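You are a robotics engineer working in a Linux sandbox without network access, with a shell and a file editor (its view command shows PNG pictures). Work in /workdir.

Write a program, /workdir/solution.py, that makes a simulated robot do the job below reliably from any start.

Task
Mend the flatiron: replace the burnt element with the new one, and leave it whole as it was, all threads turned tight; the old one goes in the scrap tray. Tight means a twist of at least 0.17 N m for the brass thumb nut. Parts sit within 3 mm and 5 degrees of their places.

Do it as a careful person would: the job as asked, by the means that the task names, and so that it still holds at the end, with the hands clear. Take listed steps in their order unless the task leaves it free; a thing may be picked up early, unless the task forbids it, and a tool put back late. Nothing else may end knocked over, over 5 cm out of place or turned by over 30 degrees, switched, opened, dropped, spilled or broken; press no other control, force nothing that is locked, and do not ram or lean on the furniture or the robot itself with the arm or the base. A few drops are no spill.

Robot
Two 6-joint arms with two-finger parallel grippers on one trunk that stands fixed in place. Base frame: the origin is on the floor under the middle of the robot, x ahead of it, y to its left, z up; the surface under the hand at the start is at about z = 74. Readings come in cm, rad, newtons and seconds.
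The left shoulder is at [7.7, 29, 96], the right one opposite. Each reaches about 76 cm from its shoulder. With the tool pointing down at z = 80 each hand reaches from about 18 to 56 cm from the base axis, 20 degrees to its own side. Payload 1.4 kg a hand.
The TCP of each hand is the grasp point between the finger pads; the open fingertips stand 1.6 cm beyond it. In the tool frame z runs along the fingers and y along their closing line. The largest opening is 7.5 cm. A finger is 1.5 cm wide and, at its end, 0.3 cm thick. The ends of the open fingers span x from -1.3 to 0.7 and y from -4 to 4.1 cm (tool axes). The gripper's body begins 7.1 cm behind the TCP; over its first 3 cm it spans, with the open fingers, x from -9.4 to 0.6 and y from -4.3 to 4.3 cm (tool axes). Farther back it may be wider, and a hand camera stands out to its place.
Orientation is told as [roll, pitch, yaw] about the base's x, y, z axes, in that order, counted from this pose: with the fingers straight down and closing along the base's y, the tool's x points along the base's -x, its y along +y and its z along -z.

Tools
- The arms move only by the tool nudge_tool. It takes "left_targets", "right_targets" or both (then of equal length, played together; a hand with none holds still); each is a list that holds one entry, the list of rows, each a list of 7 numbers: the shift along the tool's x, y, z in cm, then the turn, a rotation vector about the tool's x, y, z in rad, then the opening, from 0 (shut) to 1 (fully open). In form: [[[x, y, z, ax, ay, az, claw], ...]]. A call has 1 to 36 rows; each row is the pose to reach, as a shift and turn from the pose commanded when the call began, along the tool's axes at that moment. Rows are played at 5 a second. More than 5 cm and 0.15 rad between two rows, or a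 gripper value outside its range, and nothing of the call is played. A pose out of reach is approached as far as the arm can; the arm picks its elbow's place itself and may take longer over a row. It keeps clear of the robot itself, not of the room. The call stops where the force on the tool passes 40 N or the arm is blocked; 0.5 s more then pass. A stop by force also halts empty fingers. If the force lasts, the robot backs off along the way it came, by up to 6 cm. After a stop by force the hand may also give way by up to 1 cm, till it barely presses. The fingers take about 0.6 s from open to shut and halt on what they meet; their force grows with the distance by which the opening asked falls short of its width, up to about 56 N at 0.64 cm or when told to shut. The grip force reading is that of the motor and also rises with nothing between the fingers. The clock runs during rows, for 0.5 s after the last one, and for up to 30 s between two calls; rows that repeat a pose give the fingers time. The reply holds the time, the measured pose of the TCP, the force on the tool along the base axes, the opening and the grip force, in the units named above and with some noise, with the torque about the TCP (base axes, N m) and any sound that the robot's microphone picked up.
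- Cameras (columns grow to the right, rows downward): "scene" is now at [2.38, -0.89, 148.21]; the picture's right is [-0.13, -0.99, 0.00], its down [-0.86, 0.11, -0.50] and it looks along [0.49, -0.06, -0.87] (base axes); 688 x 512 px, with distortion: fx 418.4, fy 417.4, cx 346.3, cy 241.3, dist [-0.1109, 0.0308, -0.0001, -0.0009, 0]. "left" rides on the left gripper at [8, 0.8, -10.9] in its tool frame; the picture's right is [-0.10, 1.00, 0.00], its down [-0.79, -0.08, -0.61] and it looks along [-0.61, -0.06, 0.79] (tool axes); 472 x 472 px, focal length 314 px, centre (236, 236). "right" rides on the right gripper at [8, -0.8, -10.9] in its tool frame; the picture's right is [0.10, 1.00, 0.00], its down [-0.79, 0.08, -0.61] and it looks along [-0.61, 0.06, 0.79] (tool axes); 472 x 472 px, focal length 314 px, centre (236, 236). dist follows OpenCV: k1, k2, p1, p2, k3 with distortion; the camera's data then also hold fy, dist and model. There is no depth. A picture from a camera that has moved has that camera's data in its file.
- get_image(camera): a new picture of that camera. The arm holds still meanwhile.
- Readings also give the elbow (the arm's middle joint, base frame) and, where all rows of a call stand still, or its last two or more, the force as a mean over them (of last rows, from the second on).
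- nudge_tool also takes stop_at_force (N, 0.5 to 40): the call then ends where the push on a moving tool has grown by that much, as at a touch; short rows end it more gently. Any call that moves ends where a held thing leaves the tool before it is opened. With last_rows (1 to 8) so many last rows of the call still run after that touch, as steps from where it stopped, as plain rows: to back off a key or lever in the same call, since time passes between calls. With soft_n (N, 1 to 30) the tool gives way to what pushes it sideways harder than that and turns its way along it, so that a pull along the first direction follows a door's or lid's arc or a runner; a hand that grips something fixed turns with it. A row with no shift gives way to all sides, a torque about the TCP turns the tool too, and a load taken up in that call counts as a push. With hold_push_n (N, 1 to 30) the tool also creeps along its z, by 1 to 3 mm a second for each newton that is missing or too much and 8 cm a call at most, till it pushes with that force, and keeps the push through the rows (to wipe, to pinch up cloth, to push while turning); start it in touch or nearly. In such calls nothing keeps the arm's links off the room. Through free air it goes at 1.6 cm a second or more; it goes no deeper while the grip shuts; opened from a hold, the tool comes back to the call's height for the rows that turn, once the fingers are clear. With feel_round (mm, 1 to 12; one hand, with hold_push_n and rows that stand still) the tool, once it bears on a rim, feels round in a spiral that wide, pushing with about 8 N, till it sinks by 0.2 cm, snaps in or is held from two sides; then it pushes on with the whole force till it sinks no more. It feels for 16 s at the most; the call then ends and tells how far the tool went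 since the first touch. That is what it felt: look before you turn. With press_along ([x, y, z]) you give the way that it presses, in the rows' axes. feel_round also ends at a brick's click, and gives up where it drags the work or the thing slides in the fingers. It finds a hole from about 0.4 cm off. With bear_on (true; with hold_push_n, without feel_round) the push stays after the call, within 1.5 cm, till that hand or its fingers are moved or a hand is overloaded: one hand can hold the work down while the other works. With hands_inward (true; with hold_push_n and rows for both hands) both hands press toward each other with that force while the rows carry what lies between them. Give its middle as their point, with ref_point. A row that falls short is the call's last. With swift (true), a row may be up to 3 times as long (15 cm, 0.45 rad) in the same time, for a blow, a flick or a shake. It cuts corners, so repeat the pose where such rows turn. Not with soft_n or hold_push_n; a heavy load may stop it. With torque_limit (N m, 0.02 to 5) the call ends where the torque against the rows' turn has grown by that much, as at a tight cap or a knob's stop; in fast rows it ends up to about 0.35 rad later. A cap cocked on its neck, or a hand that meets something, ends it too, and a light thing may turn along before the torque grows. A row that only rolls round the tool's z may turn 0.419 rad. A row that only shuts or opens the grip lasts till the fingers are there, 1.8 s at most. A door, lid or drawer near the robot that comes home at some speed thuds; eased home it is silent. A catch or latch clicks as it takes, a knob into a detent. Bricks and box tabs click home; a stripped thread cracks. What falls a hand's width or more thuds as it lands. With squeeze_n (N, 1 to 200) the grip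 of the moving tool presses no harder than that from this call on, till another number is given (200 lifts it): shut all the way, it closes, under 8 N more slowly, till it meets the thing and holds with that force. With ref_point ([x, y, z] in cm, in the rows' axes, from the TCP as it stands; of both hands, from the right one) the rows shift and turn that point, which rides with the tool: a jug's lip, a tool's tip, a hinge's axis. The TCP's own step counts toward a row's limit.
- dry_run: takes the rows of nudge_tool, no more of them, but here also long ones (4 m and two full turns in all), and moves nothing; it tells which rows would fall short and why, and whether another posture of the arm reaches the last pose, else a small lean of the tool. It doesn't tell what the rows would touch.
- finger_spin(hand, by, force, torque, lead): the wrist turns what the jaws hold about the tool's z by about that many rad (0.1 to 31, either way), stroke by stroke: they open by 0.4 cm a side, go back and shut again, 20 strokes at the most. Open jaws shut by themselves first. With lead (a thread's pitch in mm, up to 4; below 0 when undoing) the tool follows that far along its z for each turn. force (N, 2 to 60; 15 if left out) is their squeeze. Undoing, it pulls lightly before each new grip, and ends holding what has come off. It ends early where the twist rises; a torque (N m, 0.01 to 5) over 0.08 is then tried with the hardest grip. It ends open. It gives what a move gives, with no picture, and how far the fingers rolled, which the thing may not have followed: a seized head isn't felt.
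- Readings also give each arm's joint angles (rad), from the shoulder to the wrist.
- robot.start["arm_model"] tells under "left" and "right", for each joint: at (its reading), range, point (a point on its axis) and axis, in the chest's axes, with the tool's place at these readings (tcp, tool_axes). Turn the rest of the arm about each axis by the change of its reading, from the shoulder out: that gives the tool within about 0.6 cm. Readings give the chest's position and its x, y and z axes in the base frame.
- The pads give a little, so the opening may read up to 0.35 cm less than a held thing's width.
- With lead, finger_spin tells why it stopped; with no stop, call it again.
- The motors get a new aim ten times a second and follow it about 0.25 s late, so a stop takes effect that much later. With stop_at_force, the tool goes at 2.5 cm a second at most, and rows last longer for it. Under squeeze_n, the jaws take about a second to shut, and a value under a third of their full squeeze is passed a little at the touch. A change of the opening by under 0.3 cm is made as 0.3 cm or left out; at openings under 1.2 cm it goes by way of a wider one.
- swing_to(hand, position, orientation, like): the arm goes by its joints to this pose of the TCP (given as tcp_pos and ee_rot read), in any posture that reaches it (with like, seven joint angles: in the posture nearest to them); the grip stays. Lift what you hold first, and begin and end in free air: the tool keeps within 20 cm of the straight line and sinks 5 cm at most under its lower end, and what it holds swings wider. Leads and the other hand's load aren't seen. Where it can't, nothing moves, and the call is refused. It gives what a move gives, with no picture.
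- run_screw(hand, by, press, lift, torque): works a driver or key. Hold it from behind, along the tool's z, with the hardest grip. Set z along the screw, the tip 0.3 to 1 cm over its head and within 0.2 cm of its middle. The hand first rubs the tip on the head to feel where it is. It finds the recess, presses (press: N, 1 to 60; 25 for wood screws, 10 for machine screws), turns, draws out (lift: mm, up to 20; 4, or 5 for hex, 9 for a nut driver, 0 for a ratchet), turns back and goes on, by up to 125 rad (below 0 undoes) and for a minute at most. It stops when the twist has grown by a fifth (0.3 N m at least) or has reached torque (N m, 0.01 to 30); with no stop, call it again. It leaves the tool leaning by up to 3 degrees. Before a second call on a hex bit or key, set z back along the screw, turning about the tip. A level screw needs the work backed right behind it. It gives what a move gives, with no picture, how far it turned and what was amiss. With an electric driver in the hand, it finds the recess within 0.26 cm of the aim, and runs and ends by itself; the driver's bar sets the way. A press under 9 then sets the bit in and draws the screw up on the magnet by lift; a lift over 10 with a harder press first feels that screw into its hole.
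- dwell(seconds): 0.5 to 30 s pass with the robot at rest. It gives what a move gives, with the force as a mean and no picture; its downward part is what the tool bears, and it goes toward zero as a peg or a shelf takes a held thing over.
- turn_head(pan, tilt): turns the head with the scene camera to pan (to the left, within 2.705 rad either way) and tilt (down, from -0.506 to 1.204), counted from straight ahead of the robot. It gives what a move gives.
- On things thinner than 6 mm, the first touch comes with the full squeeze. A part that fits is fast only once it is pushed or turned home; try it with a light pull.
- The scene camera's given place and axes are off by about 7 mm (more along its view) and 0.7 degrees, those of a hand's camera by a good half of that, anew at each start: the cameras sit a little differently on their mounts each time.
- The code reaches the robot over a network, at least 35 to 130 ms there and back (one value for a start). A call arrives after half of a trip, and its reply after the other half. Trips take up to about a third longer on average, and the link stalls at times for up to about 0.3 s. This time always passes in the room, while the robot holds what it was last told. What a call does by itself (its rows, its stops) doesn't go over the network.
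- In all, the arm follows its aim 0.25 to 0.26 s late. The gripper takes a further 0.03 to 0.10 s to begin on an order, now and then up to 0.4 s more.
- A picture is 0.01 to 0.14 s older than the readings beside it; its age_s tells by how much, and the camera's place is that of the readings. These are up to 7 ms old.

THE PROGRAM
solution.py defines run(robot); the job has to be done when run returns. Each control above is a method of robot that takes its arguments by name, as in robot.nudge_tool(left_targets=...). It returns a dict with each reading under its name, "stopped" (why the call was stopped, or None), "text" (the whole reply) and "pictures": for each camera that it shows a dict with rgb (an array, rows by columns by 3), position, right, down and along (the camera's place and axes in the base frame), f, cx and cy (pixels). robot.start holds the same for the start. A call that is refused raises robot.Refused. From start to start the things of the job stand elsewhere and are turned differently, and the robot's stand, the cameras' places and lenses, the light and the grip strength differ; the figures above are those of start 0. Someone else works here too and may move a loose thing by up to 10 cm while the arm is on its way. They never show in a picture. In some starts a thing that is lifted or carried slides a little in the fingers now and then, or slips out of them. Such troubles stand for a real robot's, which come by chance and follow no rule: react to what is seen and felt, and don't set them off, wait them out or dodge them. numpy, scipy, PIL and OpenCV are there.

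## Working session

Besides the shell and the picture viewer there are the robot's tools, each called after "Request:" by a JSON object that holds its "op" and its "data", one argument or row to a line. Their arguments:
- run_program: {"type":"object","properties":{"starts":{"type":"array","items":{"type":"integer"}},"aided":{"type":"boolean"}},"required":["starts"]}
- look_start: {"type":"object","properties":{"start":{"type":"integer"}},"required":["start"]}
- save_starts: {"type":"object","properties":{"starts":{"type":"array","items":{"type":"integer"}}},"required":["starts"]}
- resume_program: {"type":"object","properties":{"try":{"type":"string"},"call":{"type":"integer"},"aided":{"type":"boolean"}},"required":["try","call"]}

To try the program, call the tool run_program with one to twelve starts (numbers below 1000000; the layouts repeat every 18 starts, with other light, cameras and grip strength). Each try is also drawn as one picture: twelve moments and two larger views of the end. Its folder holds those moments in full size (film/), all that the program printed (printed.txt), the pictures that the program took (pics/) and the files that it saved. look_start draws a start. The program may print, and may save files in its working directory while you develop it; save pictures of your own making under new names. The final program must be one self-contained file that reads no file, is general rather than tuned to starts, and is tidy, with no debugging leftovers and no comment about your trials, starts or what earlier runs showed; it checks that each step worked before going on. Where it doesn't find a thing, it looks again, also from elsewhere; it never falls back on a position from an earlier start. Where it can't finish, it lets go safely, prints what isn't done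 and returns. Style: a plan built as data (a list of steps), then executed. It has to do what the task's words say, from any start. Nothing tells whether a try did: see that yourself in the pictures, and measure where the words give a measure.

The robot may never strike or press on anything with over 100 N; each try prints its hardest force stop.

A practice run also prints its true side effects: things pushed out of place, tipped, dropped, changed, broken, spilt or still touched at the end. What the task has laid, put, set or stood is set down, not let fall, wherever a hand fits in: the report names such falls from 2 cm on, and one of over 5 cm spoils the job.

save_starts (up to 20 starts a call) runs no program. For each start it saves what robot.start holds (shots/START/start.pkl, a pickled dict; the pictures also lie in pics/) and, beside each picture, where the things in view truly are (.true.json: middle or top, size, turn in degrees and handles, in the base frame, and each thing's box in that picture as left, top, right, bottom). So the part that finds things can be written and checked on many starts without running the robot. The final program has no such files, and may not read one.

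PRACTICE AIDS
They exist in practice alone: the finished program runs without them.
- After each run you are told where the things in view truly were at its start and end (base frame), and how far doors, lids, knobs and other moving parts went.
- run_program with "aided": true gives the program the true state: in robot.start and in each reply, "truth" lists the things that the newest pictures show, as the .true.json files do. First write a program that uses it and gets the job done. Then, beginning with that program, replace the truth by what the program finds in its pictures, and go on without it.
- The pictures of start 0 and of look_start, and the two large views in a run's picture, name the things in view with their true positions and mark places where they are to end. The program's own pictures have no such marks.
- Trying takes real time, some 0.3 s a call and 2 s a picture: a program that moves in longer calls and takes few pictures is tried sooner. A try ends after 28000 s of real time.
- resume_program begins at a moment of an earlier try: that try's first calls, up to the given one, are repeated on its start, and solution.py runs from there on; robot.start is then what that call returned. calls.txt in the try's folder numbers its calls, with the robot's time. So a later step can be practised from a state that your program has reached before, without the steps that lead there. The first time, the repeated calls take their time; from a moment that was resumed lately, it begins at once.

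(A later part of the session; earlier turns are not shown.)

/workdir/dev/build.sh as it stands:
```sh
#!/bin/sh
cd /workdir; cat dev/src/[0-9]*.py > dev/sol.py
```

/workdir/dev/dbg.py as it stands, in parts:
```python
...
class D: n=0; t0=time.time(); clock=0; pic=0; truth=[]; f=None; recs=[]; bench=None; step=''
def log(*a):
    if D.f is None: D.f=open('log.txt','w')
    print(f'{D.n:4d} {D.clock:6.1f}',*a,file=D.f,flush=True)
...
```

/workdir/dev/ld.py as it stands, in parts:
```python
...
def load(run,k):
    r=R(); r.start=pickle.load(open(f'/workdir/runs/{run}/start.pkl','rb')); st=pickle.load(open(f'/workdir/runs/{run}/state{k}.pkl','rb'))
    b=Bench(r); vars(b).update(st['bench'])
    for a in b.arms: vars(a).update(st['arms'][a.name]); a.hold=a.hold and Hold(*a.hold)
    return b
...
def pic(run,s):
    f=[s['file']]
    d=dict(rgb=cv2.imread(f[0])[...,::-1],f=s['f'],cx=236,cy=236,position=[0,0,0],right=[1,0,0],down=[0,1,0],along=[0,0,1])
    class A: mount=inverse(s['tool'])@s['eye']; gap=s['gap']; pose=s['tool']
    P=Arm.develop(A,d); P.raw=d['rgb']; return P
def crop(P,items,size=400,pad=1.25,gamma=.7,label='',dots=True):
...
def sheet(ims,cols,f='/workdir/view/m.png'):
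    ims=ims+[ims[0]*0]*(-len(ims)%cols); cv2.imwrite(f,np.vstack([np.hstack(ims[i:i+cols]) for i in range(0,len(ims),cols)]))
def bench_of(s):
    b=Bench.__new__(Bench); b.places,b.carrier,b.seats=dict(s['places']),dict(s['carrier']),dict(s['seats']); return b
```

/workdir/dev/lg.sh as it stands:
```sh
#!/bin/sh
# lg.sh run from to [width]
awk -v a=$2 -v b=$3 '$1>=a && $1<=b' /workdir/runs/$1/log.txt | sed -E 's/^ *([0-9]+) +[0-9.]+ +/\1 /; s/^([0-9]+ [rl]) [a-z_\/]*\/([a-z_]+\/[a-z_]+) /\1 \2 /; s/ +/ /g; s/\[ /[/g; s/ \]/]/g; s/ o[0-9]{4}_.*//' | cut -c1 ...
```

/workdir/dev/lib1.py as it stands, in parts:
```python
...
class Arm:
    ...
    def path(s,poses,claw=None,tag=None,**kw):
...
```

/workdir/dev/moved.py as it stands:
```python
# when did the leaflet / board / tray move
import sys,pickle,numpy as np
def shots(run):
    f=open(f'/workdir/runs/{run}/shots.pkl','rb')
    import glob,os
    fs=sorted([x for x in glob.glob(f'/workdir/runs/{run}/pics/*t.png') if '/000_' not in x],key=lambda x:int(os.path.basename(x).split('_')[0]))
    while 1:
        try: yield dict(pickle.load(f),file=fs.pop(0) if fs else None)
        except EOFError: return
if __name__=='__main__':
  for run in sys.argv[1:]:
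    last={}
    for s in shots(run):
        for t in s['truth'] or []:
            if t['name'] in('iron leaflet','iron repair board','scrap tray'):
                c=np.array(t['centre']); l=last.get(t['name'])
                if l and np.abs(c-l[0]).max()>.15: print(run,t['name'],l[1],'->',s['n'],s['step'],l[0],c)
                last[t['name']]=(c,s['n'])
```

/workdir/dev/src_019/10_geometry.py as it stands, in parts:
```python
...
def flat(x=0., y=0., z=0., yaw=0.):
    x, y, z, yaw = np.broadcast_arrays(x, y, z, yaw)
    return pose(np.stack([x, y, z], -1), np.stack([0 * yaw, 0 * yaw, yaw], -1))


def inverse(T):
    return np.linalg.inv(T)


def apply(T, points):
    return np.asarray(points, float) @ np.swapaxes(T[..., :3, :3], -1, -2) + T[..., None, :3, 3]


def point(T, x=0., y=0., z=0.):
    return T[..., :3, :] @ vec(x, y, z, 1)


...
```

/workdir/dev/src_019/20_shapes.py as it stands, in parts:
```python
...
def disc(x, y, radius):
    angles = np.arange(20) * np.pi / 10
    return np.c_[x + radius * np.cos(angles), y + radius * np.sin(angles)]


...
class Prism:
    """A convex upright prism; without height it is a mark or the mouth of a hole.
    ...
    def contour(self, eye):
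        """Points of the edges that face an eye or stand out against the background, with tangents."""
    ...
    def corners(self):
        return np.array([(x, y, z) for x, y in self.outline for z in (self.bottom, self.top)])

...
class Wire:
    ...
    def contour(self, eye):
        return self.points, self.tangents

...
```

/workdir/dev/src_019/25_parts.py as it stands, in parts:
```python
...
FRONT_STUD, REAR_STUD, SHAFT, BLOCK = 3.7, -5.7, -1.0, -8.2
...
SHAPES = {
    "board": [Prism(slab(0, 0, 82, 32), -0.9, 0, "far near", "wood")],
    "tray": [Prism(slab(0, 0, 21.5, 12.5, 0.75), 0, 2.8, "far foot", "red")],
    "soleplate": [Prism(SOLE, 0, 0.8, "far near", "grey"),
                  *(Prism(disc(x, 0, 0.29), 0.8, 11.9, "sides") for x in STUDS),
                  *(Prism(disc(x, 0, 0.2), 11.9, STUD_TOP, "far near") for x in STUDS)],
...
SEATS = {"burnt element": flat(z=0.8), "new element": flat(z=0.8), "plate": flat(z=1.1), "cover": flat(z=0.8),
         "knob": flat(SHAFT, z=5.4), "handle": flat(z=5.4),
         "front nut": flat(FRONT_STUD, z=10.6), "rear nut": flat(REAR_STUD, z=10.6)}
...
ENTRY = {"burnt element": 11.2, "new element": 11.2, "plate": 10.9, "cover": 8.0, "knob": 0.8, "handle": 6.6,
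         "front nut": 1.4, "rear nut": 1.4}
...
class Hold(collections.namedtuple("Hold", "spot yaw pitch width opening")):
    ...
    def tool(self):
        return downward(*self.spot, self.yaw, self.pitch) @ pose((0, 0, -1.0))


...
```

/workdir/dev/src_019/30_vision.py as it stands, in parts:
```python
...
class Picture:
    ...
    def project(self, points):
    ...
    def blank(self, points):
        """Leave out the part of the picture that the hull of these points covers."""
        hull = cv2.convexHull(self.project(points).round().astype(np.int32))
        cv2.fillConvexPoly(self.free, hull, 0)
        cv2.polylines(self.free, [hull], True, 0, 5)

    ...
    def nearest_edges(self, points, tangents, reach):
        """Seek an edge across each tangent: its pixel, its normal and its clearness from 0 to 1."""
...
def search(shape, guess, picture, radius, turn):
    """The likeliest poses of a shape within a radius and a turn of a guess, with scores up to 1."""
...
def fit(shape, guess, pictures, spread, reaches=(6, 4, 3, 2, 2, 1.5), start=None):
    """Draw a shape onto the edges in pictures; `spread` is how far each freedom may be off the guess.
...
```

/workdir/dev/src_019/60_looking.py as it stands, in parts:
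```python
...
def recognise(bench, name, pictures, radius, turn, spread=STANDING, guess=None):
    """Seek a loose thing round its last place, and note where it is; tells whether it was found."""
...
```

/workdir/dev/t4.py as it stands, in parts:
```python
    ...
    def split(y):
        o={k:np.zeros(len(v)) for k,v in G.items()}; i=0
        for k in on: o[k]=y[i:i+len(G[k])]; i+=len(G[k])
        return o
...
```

```bash
cd /workdir; cat > dev/rel.py <<'E'
# true offsets (mm) of parts relative to the soleplate: first and last time seen seated
import sys; sys.path.insert(0,'/workdir/dev')
from moved import *
NOM={'new element':(-0.1,76.6),'burnt element':(-.1,76.6),'pressure plate':(1.05,76.8),'thermostat':(-1,79),'chrome cover':(0,78),'red heat knob':(-1,80.9),'black iron handle':(-1.2,82.9)}
for run in sys.argv[1:]:
    first={};last={}
    for s in shots(run):
        t={x['name']:x for x in s['truth'] or []}
        if 'soleplate' not in t: continue
        S=t['soleplate']; a=np.radians(S['yaw']); R=np.array([[np.cos(a),np.sin(a)],[-np.sin(a),np.cos(a)]])
        for n,(x0,z) in NOM.items():
            if n in t:
                d=R@(np.array(t[n]['centre'][:2])-S['centre'][:2])-[x0,0]
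                if np.abs(d).max()<.6 and abs(t[n]['centre'][2]-z)<.25:
                    v=(*(d*10),t[n]['yaw']-S['yaw'])
                    (last if s['step'].startswith(('put','tight','insp','scrap')) else first).setdefault(n,set()).add(v)
    f=lambda D:' '.join(f"{n.split()[-1][:5]}({m[0]:.1f},{m[1]:.1f},{m[2]:.0f})" for n in NOM if n in D for m in [np.mean(list(D[n]),0)])
    print(run,'\n  before',f(first),'\n  after ',f(last))
E
python dev/rel.py 019_start{0,1,2,3,4,7,9,17}; ls runs/019_start0 | grep -v "^o0\|^o1\|state"
```

```text
019_start0 
  before eleme(0.0,0.1,0) eleme(0.0,0.1,0) plate(-0.5,0.3,0) therm(0.3,-0.0,0) cover(0.0,0.0,0) knob(0.8,-0.1,0) handl(-0.0,-0.1,0) 
  after  eleme(0.3,0.1,-0) plate(0.5,0.4,0) therm(2.1,1.0,-0) cover(0.5,0.8,0) knob(2.3,1.7,-0) handl(0.2,0.0,0)
019_start1 
  before eleme(-0.9,-1.2,1) eleme(0.0,-0.1,1) plate(-0.5,0.1,1) therm(1.0,-0.5,0) cover(-0.5,-0.1,0) knob(0.6,0.0,0) handl(0.1,-0.1,0) 
  after  eleme(-0.2,-0.7,1) plate(0.5,0.7,0) therm(1.5,-0.1,0) cover(-0.3,0.8,-0) knob(0.5,0.2,-0) handl(0.6,-0.0,-0)
019_start2 
  before eleme(-1.2,-0.4,0) eleme(0.0,0.3,0) plate(-0.1,0.3,0) therm(0.8,-0.3,0) cover(0.0,0.0,0) knob(0.8,-0.2,0) handl(0.4,-0.4,0) 
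  after  eleme(-0.9,0.0,-0) plate(-0.1,0.3,0) therm(1.2,0.5,-0) cover(-0.5,0.7,-0) knob(1.6,1.0,-0) handl(0.1,0.4,-0)
019_start3 
  before eleme(-1.1,-0.7,0) eleme(-0.4,0.0,0) plate(0.1,-0.7,0) therm(1.5,-0.9,0) cover(0.4,-0.4,0) knob(0.6,-0.4,0) handl(0.3,-0.0,0) 
  after  eleme(-1.2,-0.5,0) plate(-1.3,-0.7,0) therm(0.1,-0.8,0) cover(-1.1,0.2,-0) knob(0.2,-0.6,-1) handl(-0.5,0.0,-0)
019_start4 
  before eleme(-1.1,0.6,0) eleme(-0.2,0.8,0) plate(-0.5,0.8,0) therm(0.7,0.1,0) cover(0.5,0.1,0) knob(0.9,0.3,0) handl(0.1,-0.2,0) 
  after  eleme(-1.4,-0.0,0) plate(-1.5,0.6,0) therm(-0.4,1.2,0) cover(-0.8,0.7,-0) knob(0.2,0.6,0) handl(-0.9,-0.1,-0)
019_start7 
  before eleme(1.0,0.0,-1) eleme(0.1,-0.4,0) plate(0.6,-0.9,0) therm(1.8,0.7,0) cover(0.0,0.0,0) knob(0.9,0.5,-0) handl(0.4,0.5,0) 
  after  eleme(0.3,-0.2,-1) plate(-0.1,1.1,0) therm(0.2,1.5,0) cover(0.3,0.5,0) knob(-0.1,1.7,-0) handl(-0.5,0.3,0)
019_start9 
  before eleme(1.0,0.0,-1) eleme(0.0,-0.3,0) plate(0.2,-0.7,0) therm(0.9,-0.4,0) cover(0.0,0.0,0) knob(0.7,-0.2,0) handl(0.4,-0.0,0) 
  after  eleme(0.5,0.4,-0) plate(-0.1,0.4,1) therm(1.5,0.7,0) cover(0.4,0.6,0) knob(1.4,1.0,0) handl(1.1,0.2,0)
019_start17 
  before eleme(0.1,-0.4,0) eleme(0.1,-0.4,0) plate(0.7,-0.3,0) therm(1.3,-0.2,0) cover(-0.3,0.6,0) knob(0.7,0.1,0) handl(0.3,0.2,0) 
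  after  eleme(0.5,-0.8,-0) plate(1.6,0.1,0) therm(1.5,0.1,0) cover(0.5,0.6,0) knob(2.1,-0.5,1) handl(0.1,0.4,0)
calls.txt
film
film.png
log.txt
pics
printed.txt
shots.pkl
solution.py
start.pkl
```

```bash
cd /workdir; sh dev/build.sh; cat > /tmp/a.py <<'E'
import sys; sys.path.insert(0,'dev')
from ld import *
ims=[]
for st in (0,2,9,17):
    run=f'019_start{st}'; S=list(shots(run))
    a=[s for s in S if s['step']=='put on the cover'][-1]
    k=[s for s in S if s['step']=='put on the knob' and s['held']]
    for s in (a,k[1],k[3]):
        P=pic(run,s); T=s['places']['soleplate']
        ims.append(crop(P,[([Prism(disc(SHAFT,0,.38),5.4,6.2),Prism(disc(SHAFT,0,.55),5.4,5.4),Prism(disc(SHAFT,0,2.5),5.4,5.4)],T)],300,label=f'{st} {s["n"]}',dots=True) if True else 0)
sheet(ims,6)
E
python /tmp/a.py
```

```text
(no output)
```

View /workdir/view/m.png

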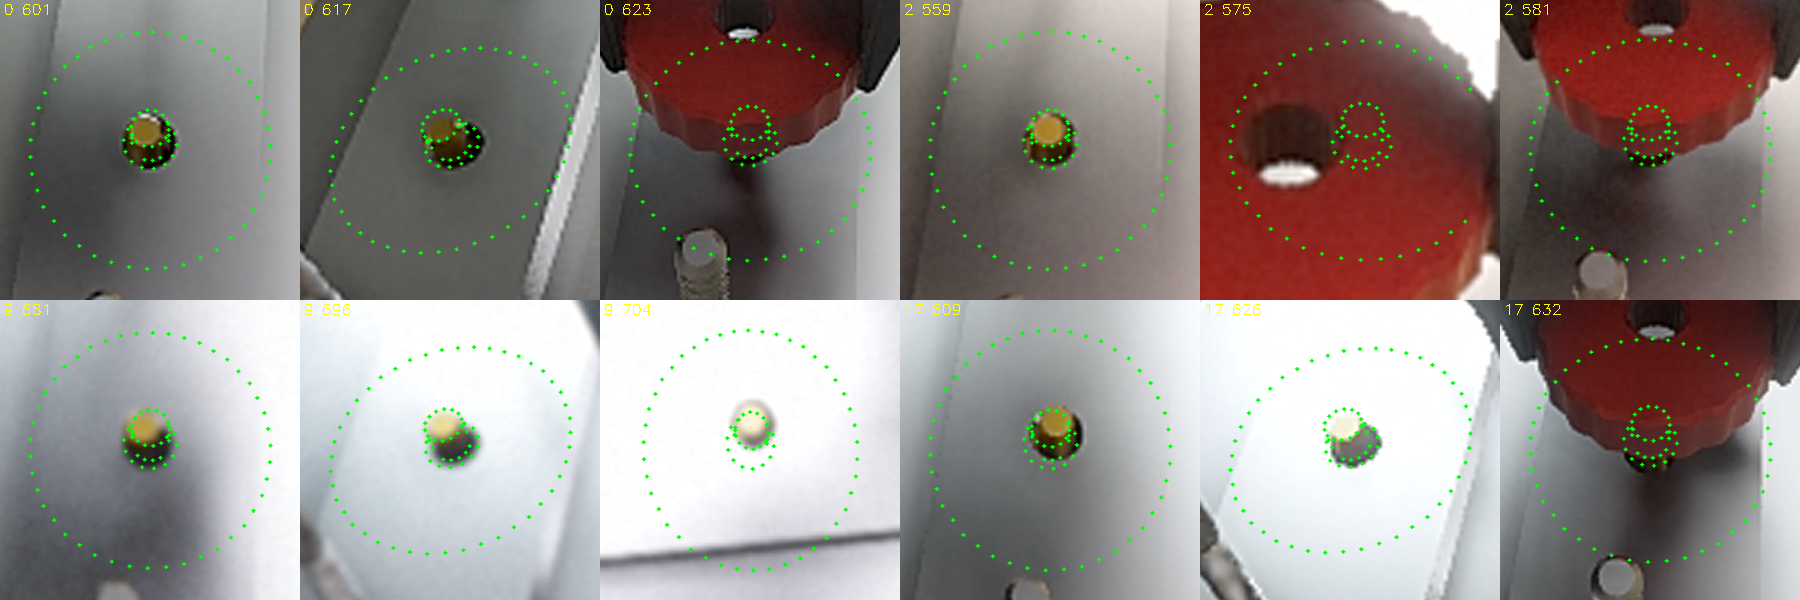

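```bash
cd /workdir; sh dev/lg.sh 019_start0 478 497 165 | grep -v "T burnt\|T new"; echo; sh dev/lg.sh 019_start9 546 563 165| grep -v "T burnt\|T new"
```

```text
478 r glide/steer 1 [28.06 -37.76 90.34 y-176.6 t[-10.9 -1.]] lag [0.09 0.14 -0.41][0.3 -0.5 -0.] F [-0.3, -0.1, -4.8] tw 0.01 g 3.58 44.8
479 r glide/steer 1 [28.11 -37.79 90.36 y-176.6 t[-10.8 -1.]] lag [0.17 0.16 -0.34][0.2 -0.5 -0.] F [0.8, 0.2, -3.6] tw 0.0 g 3.58 44.3
480 r glide/steer 1 [28.13 -37.81 90.35 y-176.7 t[-10.7 -1.1]] lag [0.25 0.17 -0.28][0.1 -0.6 -0.] F [0.8, 0.9, -4.1] tw 0.0 g 3.58 44.8
481 r glide/steer 1 [28.13 -37.81 90.35 y-176.6 t[-10.7 -1.1]] lag [0.32 0.18 -0.22][0. -0.7 -0.] F [0.1, 0.6, -3.7] tw 0.01 g 3.58 44.8
482 r tap_on/steer 4 [28.02 -37.85 89.21 y-176.7 t[-10.3 -1.1]] lag [0.31 0.16 0.02][-0.1 -1.2 -0.1] F [-1.6, -0.7, -3.8] tw -0.03 g 3.58 44.8
483 GRASP plate d [0. -0.01 -0.01][-0.1 0.1 -0.1] nom [-0.08 0.01 0.03][-0. -0.2 -0.4] share [1.] [27.80 -38.85 86.59 y-86.2 t[0.4 0.4]]
483 T soleplate [28.6, -39.0, 80.9] -86.0 0 [74.9, 86.9]
483 T pressure plate [28.6, -40.1, 87.0] -87.0 1 [86.2, 87.9]
483 DEPTH plate 0.65 [0.04 -0.11 10.25 y-0.0 t[0. -0.5]]
483 T soleplate [28.6, -39.0, 80.9] -86.0 0 [74.9, 86.9]
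483 T pressure plate [28.6, -40.1, 87.0] -87.0 1 [86.2, 87.9]
484 r lower/steer 3 [28.02 -37.90 88.05 y-176.7 t[-10.6 -0.9]] lag [0.32 0.11 0.46][0.1 -1.3 -0.1] F [1.4, -0.9, 0.9] tw -0.08 g 3.58 44.8
485 r lower/steer 3 [28.12 -37.92 87.93 y-176.7 t[-10.3 -0.9]] lag [0.5 0.04 1.94][0.3 -1.8 -0.1] F [2.6, -0.9, 11.4] tw -0.02 g 3.58 44.6
486 r lower/wiggle 8 [28.06 -37.90 87.97 y-176.6 t[-10.5 -0.9]] lag [0.43 0.06 1.19][0.4 -1.5 -0.] F [2.5, -0.7, 5.0] tw -0.03 g 3.58 44.8
487 r lower/steer 2 [28.08 -37.92 87.93 y-176.6 t[-10.4 -1.]] lag [0.56 -0.03 1.85][0.5 -1.8 0.1] F [3.4, -0.1, 11.0] tw -0.02 g 3.58 44.7
488 r lower/wiggle 8 [27.98 -37.94 87.90 y-177.1 t[-10.9 -1.5]] lag [0.46 -0.05 1.12][-0.2 -1.3 -0.3] F [1.8, 2.7, 4.4] tw 0.07 g 3.58 44.7
489 r lower/steer 2 [27.98 -37.92 87.82 y-177.1 t[-10.2 -2.3]] lag [0.48 -0.13 1.74][-1.4 -1.8 -0.4] F [3.1, 2.7, 9.8] tw 0.09 g 3.58 44.5
490 r lower/wiggle 8 [27.97 -37.91 87.86 y-176.7 t[-10.6 -2.1]] lag [0.48 -0.12 1.2][-1.2 -1.4 -0.1] F [2.3, 3.3, 5.7] tw 0.04 g 3.58 44.3
491 r lower/steer 2 [27.99 -37.88 87.81 y-176.8 t[-10.6 -2.]] lag [0.51 -0.16 1.85][-2.1 -1.6 0.] F [2.3, 3.0, 8.2] tw 0.02 g 3.58 44.3
492 r lower/wiggle 8 [28.03 -37.88 87.93 y-176.5 t[-11. -1.1]] lag [0.55 -0.17 1.26][-1.2 -1.1 0.1] F [3.1, 2.6, 8.8] tw 0.12 g 3.58 44.8
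493 r lower/steer 2 [27.98 -37.95 87.83 y-176.8 t[-10.2 -1.7]] lag [0.57 -0.28 1.87][-1.8 -1.6 0.1] F [3.2, 4.1, 10.6] tw 0.04 g 3.58 44.9
494 r lower/wiggle 8 [27.95 -37.86 87.93 y-176.5 t[-10.5 -1.1]] lag [0.54 -0.19 1.25][-1.2 -1.3 0.3] F [3.6, 0.8, 6.5] tw 0.16 g 3.58 44.9
495 r lower/steer 2 [27.97 -37.94 87.84 y-177.0 t[-10.5 -1.6]] lag [0.56 -0.3 1.86][-1.7 -1.5 0.1] F [3.7, 2.3, 10.7] tw 0.11 g 3.58 44.5
496 r lower/wiggle 8 [28.05 -37.90 87.88 y-177.2 t[-11. -1.2]] lag [0.63 -0.26 1.19][-1.4 -1. -0.1] F [3.3, 2.6, 7.8] tw 0.11 g 3.58 44.8
496 TROUBLE the plate doesn't come to rest in its place
496 LOWER plate [0.08 0.05 8.93 y-0.4 t[-0.2 0.3]]
496 T soleplate [28.5, -39.0, 80.9] -87.0 0 [74.9, 86.9]
496 T pressure plate [28.6, -40.1, 85.9] -87.0 1 [84.9, 86.8]
496 RECOVER
496 T soleplate [28.5, -39.0, 80.9] -87.0 0 [74.9, 86.9]
496 T pressure plate [28.6, -40.1, 85.9] -87.0 1 [84.9, 86.8]
496 T thermostat [28.5, -38.1, 88.0] -87.0 1 [85.8, 90.2]
496 T chrome cover [25.5, 6.9, 77.2] -95.0 0 [74.9, 79.5]
496 T red heat knob [36.3, -22.5, 75.5] -162.0 0 [74.9, 76.2]
496 T black iron handle [46.0, -8.5, 77.5] -90.0 0 [74.9, 80.1]
496 T brass thumb nut [37.9, 4.2, 75.7] -22.0 0 [74.9, 76.5]
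496 T brass thumb nut [44.2, -20.1, 75.7] -77.0 0 [74.9, 76.5]
496 T scrap None -91.0 None None
496 T iron repair board [34.2, -8.8, 74.8] -91.0 0 [74.0, 75.7]
496 T scrap tray [43.5, 20.1, 76.3] -91.0 0 [74.9, 77.7]
496 DEPTH plate 1.96 [0.12 -0.06 8.93 y-0.4 t[-0.2 0.3]]
496 T soleplate [28.5, -39.0, 80.9] -87.0 0 [74.9, 86.9]
496 T pressure plate [28.6, -40.1, 85.9] -87.0 1 [84.9, 86.8]
497 r glide/steer 3 [27.94 -37.78 88.24 y-177.0 t[-11.1 -0.9]] lag [0.53 -0.14 -0.53][-1. -1. -0.1] F [1.6, 0.3, -5.0] tw -0.02 g 3.58 45.3

546 r glide/steer 2 [26.16 -39.06 90.32 y160.4 t[-8. 2.4]] lag [0.49 0.15 0.07][-0.2 -1.3 0.3] F [-0.5, 0.0, -3.0] tw -0.01 g 3.57 41.0
547 r glide/steer 1 [26.05 -39.14 90.14 y160.2 t[-8.6 2.7]] lag [0.45 0.12 0.04][-0.2 -1.1 0.1] F [-0.6, 0.1, -4.5] tw -0.01 g 3.57 40.8
548 r tap_on/steer 4 [26.10 -39.19 88.88 y160.2 t[-8.4 2.6]] lag [0.5 0.08 0.13][-0.2 -1.4 -0.] F [-0.2, 0.2, -4.7] tw 0.03 g 3.57 40.7
549 GRASP plate d [0.01 -0.02 -0.02][-0.4 0.2 -0.2] nom [-0.1 -0.02 0.01][-0.7 0.9 -0.6] share [0.95] [25.55 -40.16 86.22 y-109.2 t[-0.1 -0.4]]
549 T soleplate [25.8, -39.9, 80.9] -109.0 0 [74.9, 86.9]
549 T pressure plate [25.4, -41.0, 86.9] -109.0 1 [86.0, 87.9]
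549 DEPTH plate 0.81 [0.11 0.01 10.04 y-0.0 t[0.4 0.1]]
549 T soleplate [25.8, -39.9, 80.9] -109.0 0 [74.9, 86.9]
549 T pressure plate [25.4, -41.0, 86.9] -109.0 1 [86.0, 87.9]
550 r lower/steer 3 [26.07 -39.21 87.87 y160.1 t[-8.5 2.6]] lag [0.47 0.04 0.71][0.2 -1.3 -0.1] F [0.9, -1.2, 3.0] tw -0.08 g 3.57 41.0
551 r lower/steer 3 [26.22 -39.27 87.71 y160.2 t[-8.2 2.4]] lag [0.66 -0.02 2.16][0.4 -1.7 -0.1] F [1.9, -2.1, 14.6] tw -0.04 g 3.57 41.2
552 r lower/wiggle 8 [26.11 -39.22 87.81 y160.2 t[-8.3 2.4]] lag [0.55 0.03 1.24][0.4 -1.6 -0.1] F [1.9, -1.5, 6.3] tw -0.08 g 3.57 40.5
553 r lower/steer 2 [26.19 -39.24 87.73 y160.3 t[-7.8 2.2]] lag [0.71 0.01 1.86][0.4 -2.3 0.] F [2.4, -1.6, 12.1] tw -0.1 g 3.57 40.7
554 r lower/wiggle 8 [26.08 -39.23 87.74 y160.1 t[-8.1 2.2]] lag [0.6 0.02 1.16][0.3 -2. -0.1] F [2.4, 1.1, 4.8] tw 0.03 g 3.57 40.6
555 r lower/steer 2 [26.11 -39.29 87.64 y159.8 t[-8.3 1.6]] lag [0.68 -0.05 1.76][-0.3 -2.2 -0.4] F [1.9, 1.9, 9.2] tw 0.06 g 3.57 40.3
556 r lower/wiggle 8 [26.07 -39.28 87.65 y159.7 t[-9. 1.5]] lag [0.64 -0.05 1.17][-0.4 -1.5 -0.4] F [3.2, 2.4, 8.4] tw 0.04 g 3.57 41.1
557 r lower/steer 2 [26.16 -39.27 87.60 y159.8 t[-8.7 1.6]] lag [0.77 -0.11 1.81][-1. -1.3 -0.7] F [4.1, 2.5, 12.4] tw 0.08 g 3.57 40.7
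558 r lower/wiggle 8 [26.05 -39.19 87.70 y160.2 t[-8.8 1.9]] lag [0.66 -0.03 1.26][-0.7 -1.2 -0.3] F [3.8, 1.7, 7.7] tw 0.03 g 3.57 40.6
559 r lower/steer 2 [26.10 -39.22 87.62 y160.3 t[-8.1 1.6]] lag [0.73 -0.04 1.87][-1.3 -1.7 -0.2] F [4.2, 2.6, 11.4] tw 0.11 g 3.57 40.6
560 r lower/wiggle 8 [26.07 -39.20 87.73 y160.4 t[-8.4 2.3]] lag [0.71 -0.02 1.25][-0.6 -1.4 -0.1] F [2.8, 1.7, 7.5] tw 0.12 g 3.57 40.8
561 r lower/steer 2 [26.09 -39.24 87.65 y160.3 t[-8.2 2.]] lag [0.77 -0.05 1.88][-0.8 -1.7 0.1] F [3.2, 2.0, 11.9] tw 0.11 g 3.57 40.8
562 r lower/wiggle 8 [26.08 -39.22 87.72 y160.1 t[-8.7 2.2]] lag [0.76 -0.02 1.23][-0.6 -1.2 -0.2] F [3.3, 2.6, 8.6] tw 0.11 g 3.57 40.6
562 TROUBLE the plate doesn't come to rest in its place
562 LOWER plate [-0.01 0.04 8.95 y-0.1 t[-0. 0.2]]
562 T soleplate [25.8, -40.0, 80.9] -109.0 0 [74.9, 86.9]
562 T pressure plate [25.4, -41.0, 85.9] -109.0 1 [84.9, 86.8]
562 RECOVER
562 T soleplate [25.8, -40.0, 80.9] -109.0 0 [74.9, 86.9]
562 T pressure plate [25.4, -41.0, 85.9] -109.0 1 [84.9, 86.8]
562 T thermostat [26.0, -39.1, 88.0] -109.0 1 [85.8, 90.2]
562 T chrome cover [43.1, -11.7, 77.2] -77.0 0 [74.9, 79.5]
562 T red heat knob [29.2, -53.2, 75.5] 172.0 0 [74.9, 76.2]
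562 T black iron handle [27.6, 2.8, 77.5] -94.0 0 [74.9, 80.1]
562 T brass thumb nut [36.9, -53.2, 75.7] -114.0 0 [74.9, 76.5]
562 T brass thumb nut [40.8, -30.9, 75.7] -45.0 0 [74.9, 76.5]
562 T scrap None -87.0 None None
562 T iron repair board [35.1, -16.7, 74.8] -87.0 0 [74.0, 75.7]
562 T scrap tray [42.7, 12.8, 76.3] -87.0 0 [74.9, 77.7]
562 DEPTH plate 1.95 [0.11 0.04 8.95 y-0.1 t[-0. 0.2]]
562 T soleplate [25.8, -40.0, 80.9] -109.0 0 [74.9, 86.9]
562 T pressure plate [25.4, -41.0, 85.9] -109.0 1 [84.9, 86.8]
563 r glide/steer 3 [25.98 -39.17 88.09 y160.1 t[-8.8 2.3]] lag [0.67 0.03 -0.48][-0.5 -1.1 -0.2] F [1.2, -0.1, -4.6] tw 0.03 g 3.57 40.8
```

```bash
cd /workdir; cat > dev/lows.py <<'E'
import sys,re
for run in sys.argv[1:]:
    seq=[];step=''
    for l in open(f'/workdir/runs/{run}/log.txt'):
        w=l.split()
        if len(w)<4: continue
        if w[2]=='STEP': step=' '.join(w[4:-1])
        m=re.search(r'lower/?(\w*) \d+ \[\S+ \S+ (\S+).*lag \[\s*(\S+)\s+(\S+)\s+([-\d.]+)',l)
        if m: seq.append((m.group(1),float(m.group(2)),float(m.group(5))))
        if w[2]=='LOWER':
            ws=[s[1] for s in seq if s[0]!='steer']
            if ws: print(run,w[0],step,len(seq),'stalls at',ws,'end',seq[-1][1:])
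            seq=[]
E
python dev/lows.py 019_start{0,1,2,3,4,7,9,17}; sh dev/lg.sh 019_start3 952 958 175;  sh dev/lg.sh 019_start4 818 827 175
```

```text
019_start0 417 put on the new element 10 stalls at [86.08] end (78.24, 0.91)
019_start0 496 put on the plate 13 stalls at [87.97, 87.9, 87.86, 87.93, 87.93, 87.88] end (87.88, 1.19)
019_start0 592 put on the cover 11 stalls at [87.0, 85.94] end (81.09, 1.3)
019_start0 861 put on the handle 13 stalls at [89.94, 89.9, 89.89, 89.17] end (85.66, 0.7)
019_start1 486 put on the plate 12 stalls at [87.64, 87.65] end (78.63, 0.68)
019_start1 561 put on the cover 15 stalls at [86.83, 86.81, 86.77, 85.83] end (80.81, 1.49)
019_start1 644 put on the handle 11 stalls at [89.64, 89.18, 88.51] end (85.19, 1.19)
019_start2 511 put on the plate 9 stalls at [87.74] end (79.18, 0.44)
019_start2 761 put on the handle 11 stalls at [89.8, 89.79, 89.44] end (85.4, 1.35)
019_start3 439 put on the new element 15 stalls at [87.51, 87.48, 87.46, 86.77] end (78.11, 0.95)
019_start3 520 put on the plate 13 stalls at [87.93, 87.92, 87.96, 87.96, 87.96, 87.94] end (87.94, 1.25)
019_start3 667 put on the cover 11 stalls at [87.84, 87.0] end (81.47, 1.31)
019_start3 768 put on the handle 12 stalls at [90.05, 90.13, 89.36] end (85.21, 1.21)
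019_start4 493 put on the plate 10 stalls at [86.94] end (78.79, 0.7)
019_start4 625 put on the handle 9 stalls at [90.32, 89.31] end (85.55, 0.69)
019_start7 444 put on the new element 9 stalls at [86.91] end (78.06, 1.06)
019_start7 516 put on the plate 11 stalls at [86.66] end (78.64, 1.27)
019_start7 584 put on the cover 17 stalls at [87.35, 87.38, 87.29, 86.96, 85.97] end (81.04, 1.35)
019_start9 562 put on the plate 13 stalls at [87.81, 87.74, 87.65, 87.7, 87.73, 87.72] end (87.72, 1.23)
019_start9 620 put on the plate 12 stalls at [87.69, 87.68] end (78.71, 0.73)
019_start9 672 put on the cover 17 stalls at [86.77, 86.81, 86.78, 86.78, 85.79] end (80.93, 1.32)
019_start17 710 put on the handle 7 stalls at [89.02] end (85.23, 0.84)
952 r stroke/turn_wrist 10 [34.08 -27.13 87.59 y89.4 t[-0.5 0.9]] lag [-0.08 0.15 -0.13][0.2 0.1 1.3] F [0.1, -0.2, -0.3] tw 0.07 g 2.44 10.2
953 r wind_back/set_fingers 1 [34.07 -27.14 87.57 y89.1 t[-0.5 0.9]] lag [-0.09 0.15 -0.15][0.1 0.1 1.] F [-0.5, 0.2, -0.6] tw 0.0 g 3.84 0.0
954 r wind_back/turn_wrist 10 [34.30 -27.43 87.72 y-78.0 t[-0.7 0.9]] lag [0.14 -0.15 0.][0.1 0.3 -0.9] F [1.0, 0.6, 0.1] tw -0.03 g 3.84 0.0
955 WIND front nut 0.34 [36.69 -24.43 74.96 y-135.1 t[0.3 -0.8]] [0.82 0.92]
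955 T soleplate [37.0, -25.1, 80.9] -135.0 0 [74.9, 86.9]
955 T brass thumb nut [49.1, -14.3, 75.7] 34.0 0 [74.9, 76.5]
955 T brass thumb nut [34.4, -27.7, 86.3] -126.0 0 [85.5, 87.1]
956 r grip/set_fingers 1 [34.12 -27.43 87.63 y-77.7 t[-0.6 0.7]] lag [-0.04 -0.14 -0.09][-0. 0.3 -0.6] F [-1.1, -0.1, 0.4] tw -0.07 g 2.39 8.6
957 TEXT ['stopped in row 10 (right hand): the held thing left the tool; the commanded pose is now the measured one']
957 TROUBLE the right arm was stopped: stopped in row 10 (right hand): the held thing left the tool; the commanded pose is now the measured one
957 r stroke/turn_wrist 10 [34.73 -28.50 87.55 y107.4 t[0.8 -3.1]] lag [0. 0. 0.][0. 0. 0.] F [-0.1, 0.4, 0.4] tw 0.03 g 0.09 0.0
957 RECOVER
957 T soleplate [36.9, -24.8, 80.9] -137.0 0 [74.9, 86.9]
957 T new element [37.0, -24.6, 76.6] -136.0 0 [75.7, 77.6]
957 T chrome cover [37.0, -24.7, 78.0] -137.0 0 [75.7, 80.3]
957 T red heat knob [37.6, -24.1, 80.9] -137.0 0 [80.3, 81.6]
957 T black iron handle [37.8, -24.0, 82.9] -137.0 0 [80.3, 85.5]
957 T brass thumb nut [49.1, -14.3, 75.7] 34.0 0 [74.9, 76.5]
957 T brass thumb nut [34.1, -27.4, 86.3] -128.0 0 [85.5, 87.1]
957 T burnt element [41.3, -5.3, 75.8] -142.0 0 [74.9, 76.8]
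957 T scrap None -87.0 None None
957 T iron repair board [44.3, -7.5, 74.8] -87.0 0 [74.0, 75.7]
957 T scrap tray [51.9, 21.9, 76.3] -87.0 0 [74.9, 77.7]
958 r free_hand/set_fingers 1 [34.69 -28.42 87.56 y107.5 t[0.8 -2.7]] lag [-0.04 0.08 0.01][0.4 0. 0.1] F [-0.2, -0.4, 0.6] tw 0.0 g 1.38 0.1
818 r wind_back/turn_wrist 10 [36.65 -25.56 87.88 y-75.1 t[0.3 -1.]] lag [0.24 -0.12 -0.09][-0.1 0.1 -0.5] F [-0.6, -0.3, -0.2] tw -0.02 g 3.86 0.1
819 WIND rear nut 0.97 [30.87 -24.57 75.07 y169.1 t[-0.5 0.8]] [0.85 0.95]
819 T soleplate [31.0, -24.3, 80.9] 169.0 0 [74.9, 86.9]
819 T brass thumb nut [36.6, -25.4, 86.3] 5.0 0 [85.5, 87.1]
819 T brass thumb nut [27.3, -23.7, 86.3] 110.0 0 [85.5, 87.1]
820 r grip/set_fingers 1 [36.52 -25.57 87.92 y-75.0 t[0.1 -1.1]] lag [0.12 -0.13 -0.06][-0.2 0.4 -0.4] F [-0.6, -1.1, -0.4] tw 0.01 g 2.41 9.1
821 r stroke/turn_wrist 10 [36.55 -25.20 87.86 y91.5 t[0.3 -0.6]] lag [0.18 0.26 -0.06][0.2 0.2 0.9] F [0.6, 0.2, 2.1] tw 0.06 g 2.41 8.9
822 r wind_back/set_fingers 1 [36.58 -25.31 87.85 y91.0 t[0.2 -0.6]] lag [0.21 0.15 -0.07][0.2 0.3 0.4] F [-0.3, 0.5, 0.1] tw 0.04 g 3.82 0.0
823 r wind_back/turn_wrist 10 [36.62 -25.60 87.82 y-75.5 t[0.1 -0.9]] lag [0.25 -0.15 -0.11][-0.1 0.4 -0.9] F [1.9, 0.6, -0.4] tw 0.0 g 3.82 0.0
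824 WIND rear nut 0.46 [30.94 -24.56 75.07 y169.1 t[-0.5 0.8]] [0.84 0.95]
824 T soleplate [31.0, -24.3, 80.9] 169.0 0 [74.9, 86.9]
824 T brass thumb nut [36.6, -25.4, 86.3] 171.0 0 [85.5, 87.1]
824 T brass thumb nut [27.3, -23.6, 86.3] 110.0 0 [85.5, 87.1]
825 r grip/set_fingers 1 [36.55 -25.61 87.84 y-74.9 t[0.2 -1.]] lag [0.18 -0.16 -0.08][-0.2 0.3 -0.3] F [-0.9, 0.3, 0.6] tw 0.02 g 2.43 11.8
826 TEXT ['stopped in row 10 (right hand): the held thing left the tool; the commanded pose is now the measured one']
826 TROUBLE the right arm was stopped: stopped in row 10 (right hand): the held thing left the tool; the commanded pose is now the measured one
826 r stroke/turn_wrist 10 [36.68 -26.69 87.65 y91.0 t[0.3 -4.3]] lag [0. 0. 0.][0. 0. 0.] F [-0.7, -0.8, -1.4] tw -0.01 g 0.0 19.3
826 RECOVER
826 T soleplate [31.1, -24.0, 80.9] 172.0 0 [74.9, 86.9]
826 T new element [31.4, -24.0, 76.6] 172.0 0 [75.7, 77.6]
826 T chrome cover [31.2, -24.1, 78.0] 172.0 0 [75.7, 80.3]
826 T red heat knob [32.1, -24.2, 80.9] 173.0 0 [80.3, 81.6]
826 T black iron handle [32.4, -24.2, 82.9] 172.0 0 [80.3, 85.5]
826 T brass thumb nut [36.7, -24.8, 86.3] 121.0 0 [85.5, 87.1]
826 T brass thumb nut [27.4, -23.5, 86.3] 113.0 0 [85.5, 87.1]
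826 T burnt element [42.0, 0.9, 75.8] 44.0 0 [74.9, 76.8]
826 T scrap None -88.0 None None
826 T iron repair board [37.9, -6.7, 74.8] -88.0 0 [74.0, 75.7]
826 T scrap tray [45.8, 22.6, 76.3] -88.0 0 [74.9, 77.7]
827 r free_hand/set_fingers 1 [36.70 -26.67 87.65 y91.0 t[0.3 -4.3]] lag [0.02 0.02 -0.][0.1 0. -0.1] F [0.3, -0.4, 0.1] tw 0.03 g 1.29 0.0
```

```bash
cd /workdir; cat > dev/tight.py <<'E'
import sys,re
for run in sys.argv[1:]:
    seq=[]
    for l in open(f'/workdir/runs/{run}/log.txt'):
        w=l.split()
        if len(w)<4: continue
        m=re.search(r'turn_tight 1 \[\S+ \S+ \S+ y(\S+).*lag \[.*?\]\[\s*\S+\s+\S+\s+([-\d.]+).* tw (\S+)',l)
        if m: seq.append(tuple(map(float,m.groups())))
        if w[2]=='TIGHT':
            print(run[4:],w[0],w[3],w[5],len(seq),' '.join(f'{(seq[-1][0]-a+180)%360-180:.0f}:{t:.2f}/{g:.1f}' for a,g,t in seq[-9:])); seq=[]
E
python dev/tight.py 019_start{0,1,2,3,4,7,9,17}; cat runs/019_start1/printed.txt | head; tail -5 runs/019_start1/calls.txt | cut -c1-200
```

```text
start0 969 front True 8 -20:0.23/1.9 -16:0.17/1.6 -12:0.13/1.5 -8:0.24/2.5 -5:0.32/2.6 -3:0.27/2.8 -2:0.33/3.3 0:0.38/3.2
start0 1071 rear True 6 -12:0.21/1.6 -8:0.26/2.1 -6:0.25/2.4 -3:0.30/2.5 -2:0.33/2.7 0:0.44/2.8
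start1 752 front True 7 -16:0.17/1.6 -12:0.18/2.2 -7:0.29/2.9 -5:0.27/2.6 -3:0.32/3.1 -2:0.31/3.0 0:0.42/3.2
start1 865 rear True 7 -10:0.30/2.2 -8:0.20/2.5 -6:0.28/2.6 -4:0.31/2.9 -3:0.26/3.1 -1:0.34/3.0 0:0.34/3.6
start2 869 front True 8 -13:0.26/1.6 -10:0.29/1.9 -8:0.28/2.2 -6:0.30/2.4 -5:0.30/2.5 -3:0.30/2.6 -2:0.30/2.9 0:0.43/2.8
start2 988 rear True 9 -19:0.22/1.1 -15:0.14/1.1 -12:0.29/1.9 -10:0.30/2.1 -8:0.23/2.4 -6:0.26/2.1 -4:0.26/2.7 -1:0.31/2.8 0:0.44/3.1
start3 978 front True 7 -12:0.27/1.5 -10:0.24/1.6 -8:0.22/2.3 -4:0.33/2.2 -3:0.25/2.9 -2:0.34/2.9 0:0.37/3.1
start3 1183 rear True 2 -2:0.37/2.5 0:0.42/2.5
start4 733 front True 5 -12:0.20/1.0 -8:0.24/2.0 -5:0.22/2.2 -2:0.39/2.6 0:0.29/2.6
start4 844 rear True 2 -2:0.39/2.2 0:0.28/2.5
start7 797 front True 7 -14:0.20/1.1 -10:0.24/1.9 -7:0.28/2.1 -4:0.30/2.1 -3:0.36/2.5 -2:0.27/3.0 0:0.39/2.9
start7 905 rear True 3 -6:0.19/1.5 -2:0.34/2.2 0:0.33/2.0
start9 1275 front True 4 -5:0.29/2.1 -3:0.30/2.0 -2:0.36/2.6 0:0.35/2.7
start9 1374 rear True 4 -6:0.31/1.7 -4:0.25/1.8 -3:0.25/2.4 0:0.42/2.5
start17 817 front True 5 -6:0.34/2.0 -5:0.30/2.4 -3:0.31/2.3 -2:0.35/2.5 0:0.47/2.7
start17 923 rear True 5 -9:0.27/2.0 -7:0.25/2.0 -4:0.25/2.3 -1:0.37/2.2 0:0.35/2.7
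The iron is mended.
923 1266.8 s get_image
924 1268.7 s nudge_tool
925 1269.6 s nudge_tool
926 1269.7 s get_image
927 1274.6 s nudge_tool
```

```bash
cd /workdir; cat > /tmp/a.py <<'E'
import json,glob,numpy as np,collections
D=collections.defaultdict(list)
for s in range(18):
    t={}
    th=json.load(open(f'shots/{s}/pics/000_scene.true.json'))['things']
    S=[x for x in th if x['name']=='soleplate']
    if not S: continue
    S=S[0]; a=np.radians(S['yaw']); R=np.array([[np.cos(a),np.sin(a)],[-np.sin(a),np.cos(a)]])
    for x in th:
        if x.get('centre'):
            d=R@(np.array(x['centre'][:2])-S['centre'][:2])
            if abs(d[1])<.5 and abs(d[0])<7: D[x['name']+('+' if d[0]>2 else '')].append(d)
for k,v in D.items(): print(k,len(v),np.mean(v,0).round(3),np.std(v,0).round(3))
E
python /tmp/a.py; python -c "import mujoco" 2>&1 | tail -1; cat dev/ed.py
```

```text
soleplate 18 [0. 0.] [0. 0.]
chrome cover 18 [0. 0.] [0. 0.]
red heat knob 18 [-0.926  0.009] [0.038 0.045]
black iron handle 18 [-1.185 -0.006] [0.034 0.043]
brass thumb nut 18 [-5.617e+00 -4.000e-03] [0.044 0.054]
brass thumb nut+ 18 [ 3.778 -0.   ] [0.035 0.044]
iron repair board+ 2 [6.047 0.469] [0.088 0.003]
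import glob
def sub(f,a,b,n=1):
    f=glob.glob(f'/workdir/dev/src/{f}*')[0] if not f.startswith(('dev','/')) else f
    s=open(f).read(); assert a in s,(f,a); open(f,'w').write(s.replace(a,b,n))
```

```bash
cd /workdir; cat > /tmp/a.py <<'E'
import sys; sys.path.insert(0,'dev')
from ld import *
def tipfit(P,seat,z,r):
    tip=[Prism(disc(0,0,r),z,z)]; out=[]
    for x,y in itertools.product((0,-.15,.15),repeat=2):
        T,sh,v=fit(tip,seat,[P],[.3,.3,1e-3,1e-4,1e-4,1e-4],(2,2,1.5,1.5),seat@flat(x,y))
        pts,tan=contour(tip,point(inverse(T)@P.eye)); e,a,c=P.nearest_edges(apply(T,pts),tan@T[:3,:3].T,1.5)
        m=np.abs(((e-P.project(apply(T,pts)))*a).sum(1))
        out.append((np.mean(c/(1+(m/.4)**2)),sh,T))
    return tip,max(out,key=lambda o:o[0])
ims=[]
for step,name,r in (('put on the cover','knob',.3),('tighten the front nut','front nut',.22),('tighten the rear nut','rear nut',.22)):
  for st in (0,1,2,3,4,7,9,17):
    run=f'019_start{st}'; S=[s for s in shots(run) if s['step']==step]
    s=S[-1] if name=='knob' else [x for x in S if x['held']][3]
    P=pic(run,s); b=bench_of(s)
    if s['held']:
        for pr in SHAPES[s['held']]: P.blank(apply(P.tool@s['grasp'],pr.corners()))
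    T0=b.places['soleplate']; ok=recognise(b,'soleplate',[P],1.5,.12); T=b.places['soleplate']; seat=T@SEATS[name]
    tip,(q,sh,F)=tipfit(P,seat,ENTRY[name],r)
    print(st,name,ok,'glance',10*point(inverse(T0@SEATS[name])@seat)[:2],'tip',10*point(inverse(seat)@F)[:2],round(q,2),round(sh,2))
    im=crop(P,[(tip,F),([Prism(disc(0,0,.9),ENTRY[name],ENTRY[name])],seat)],200,pad=1.05,label=st); ims.append(im)
sheet(ims,8)
E
python /tmp/a.py
```

```text
0 knob True glance [-0.1  -0.34] tip [ 0.92 -0.42] 0.74 1.0
1 knob True glance [-1.79 -0.73] tip [ 0.66 -0.61] 0.88 1.0
2 knob True glance [-0.31  0.03] tip [ 0.79 -0.3 ] 0.81 1.0
3 knob True glance [-0.63 -0.28] tip [-0.35 -0.7 ] 0.75 0.93
4 knob True glance [-0.34  0.4 ] tip [-0.09  0.03] 0.79 1.0
7 knob True glance [0.35 0.55] tip [-0.8   1.14] 0.7 1.0
9 knob True glance [ 0.28 -0.62] tip [-0.07 -0.93] 0.8 1.0
17 knob True glance [-1.3   1.01] tip [0.14 0.09] 0.83 1.0
0 front nut True glance [0.37 0.28] tip [0.48 0.39] 0.56 1.0
1 front nut True glance [0.47 0.19] tip [-0.58 -0.45] 0.64 0.9
2 front nut True glance [0.19 0.49] tip [ 0.77 -2.38] 0.5 1.0
3 front nut True glance [0.   0.44] tip [0.65 0.34] 0.65 1.0
4 front nut True glance [0.14 0.18] tip [0.68 0.07] 0.66 1.0
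7 front nut True glance [0.25 1.07] tip [ 0.22 -0.15] 0.56 1.0
9 front nut True glance [0.98 0.01] tip [0.63 0.09] 0.56 0.84
17 front nut True glance [0.08 0.8 ] tip [ 1.   -1.11] 0.54 1.0
0 rear nut True glance [0.14 0.04] tip [-0.31  0.17] 0.58 1.0
1 rear nut True glance [-0.9   0.04] tip [-0.    0.11] 0.76 0.93
2 rear nut True glance [-0.99  0.02] tip [-0.47 -0.17] 0.63 0.98
3 rear nut True glance [-0.08 -0.35] tip [ 0.51 -0.68] 0.61 0.93
4 rear nut True glance [-0.07 -0.2 ] tip [0.16 0.03] 0.67 0.99
7 rear nut True glance [-0.37 -0.77] tip [-0.2  -0.76] 0.63 0.92
9 rear nut True glance [-1.44 -0.24] tip [0.69 0.61] 0.47 0.64
17 rear nut True glance [-0.11 -1.4 ] tip [-0.11 -0.11] 0.58 0.93
```

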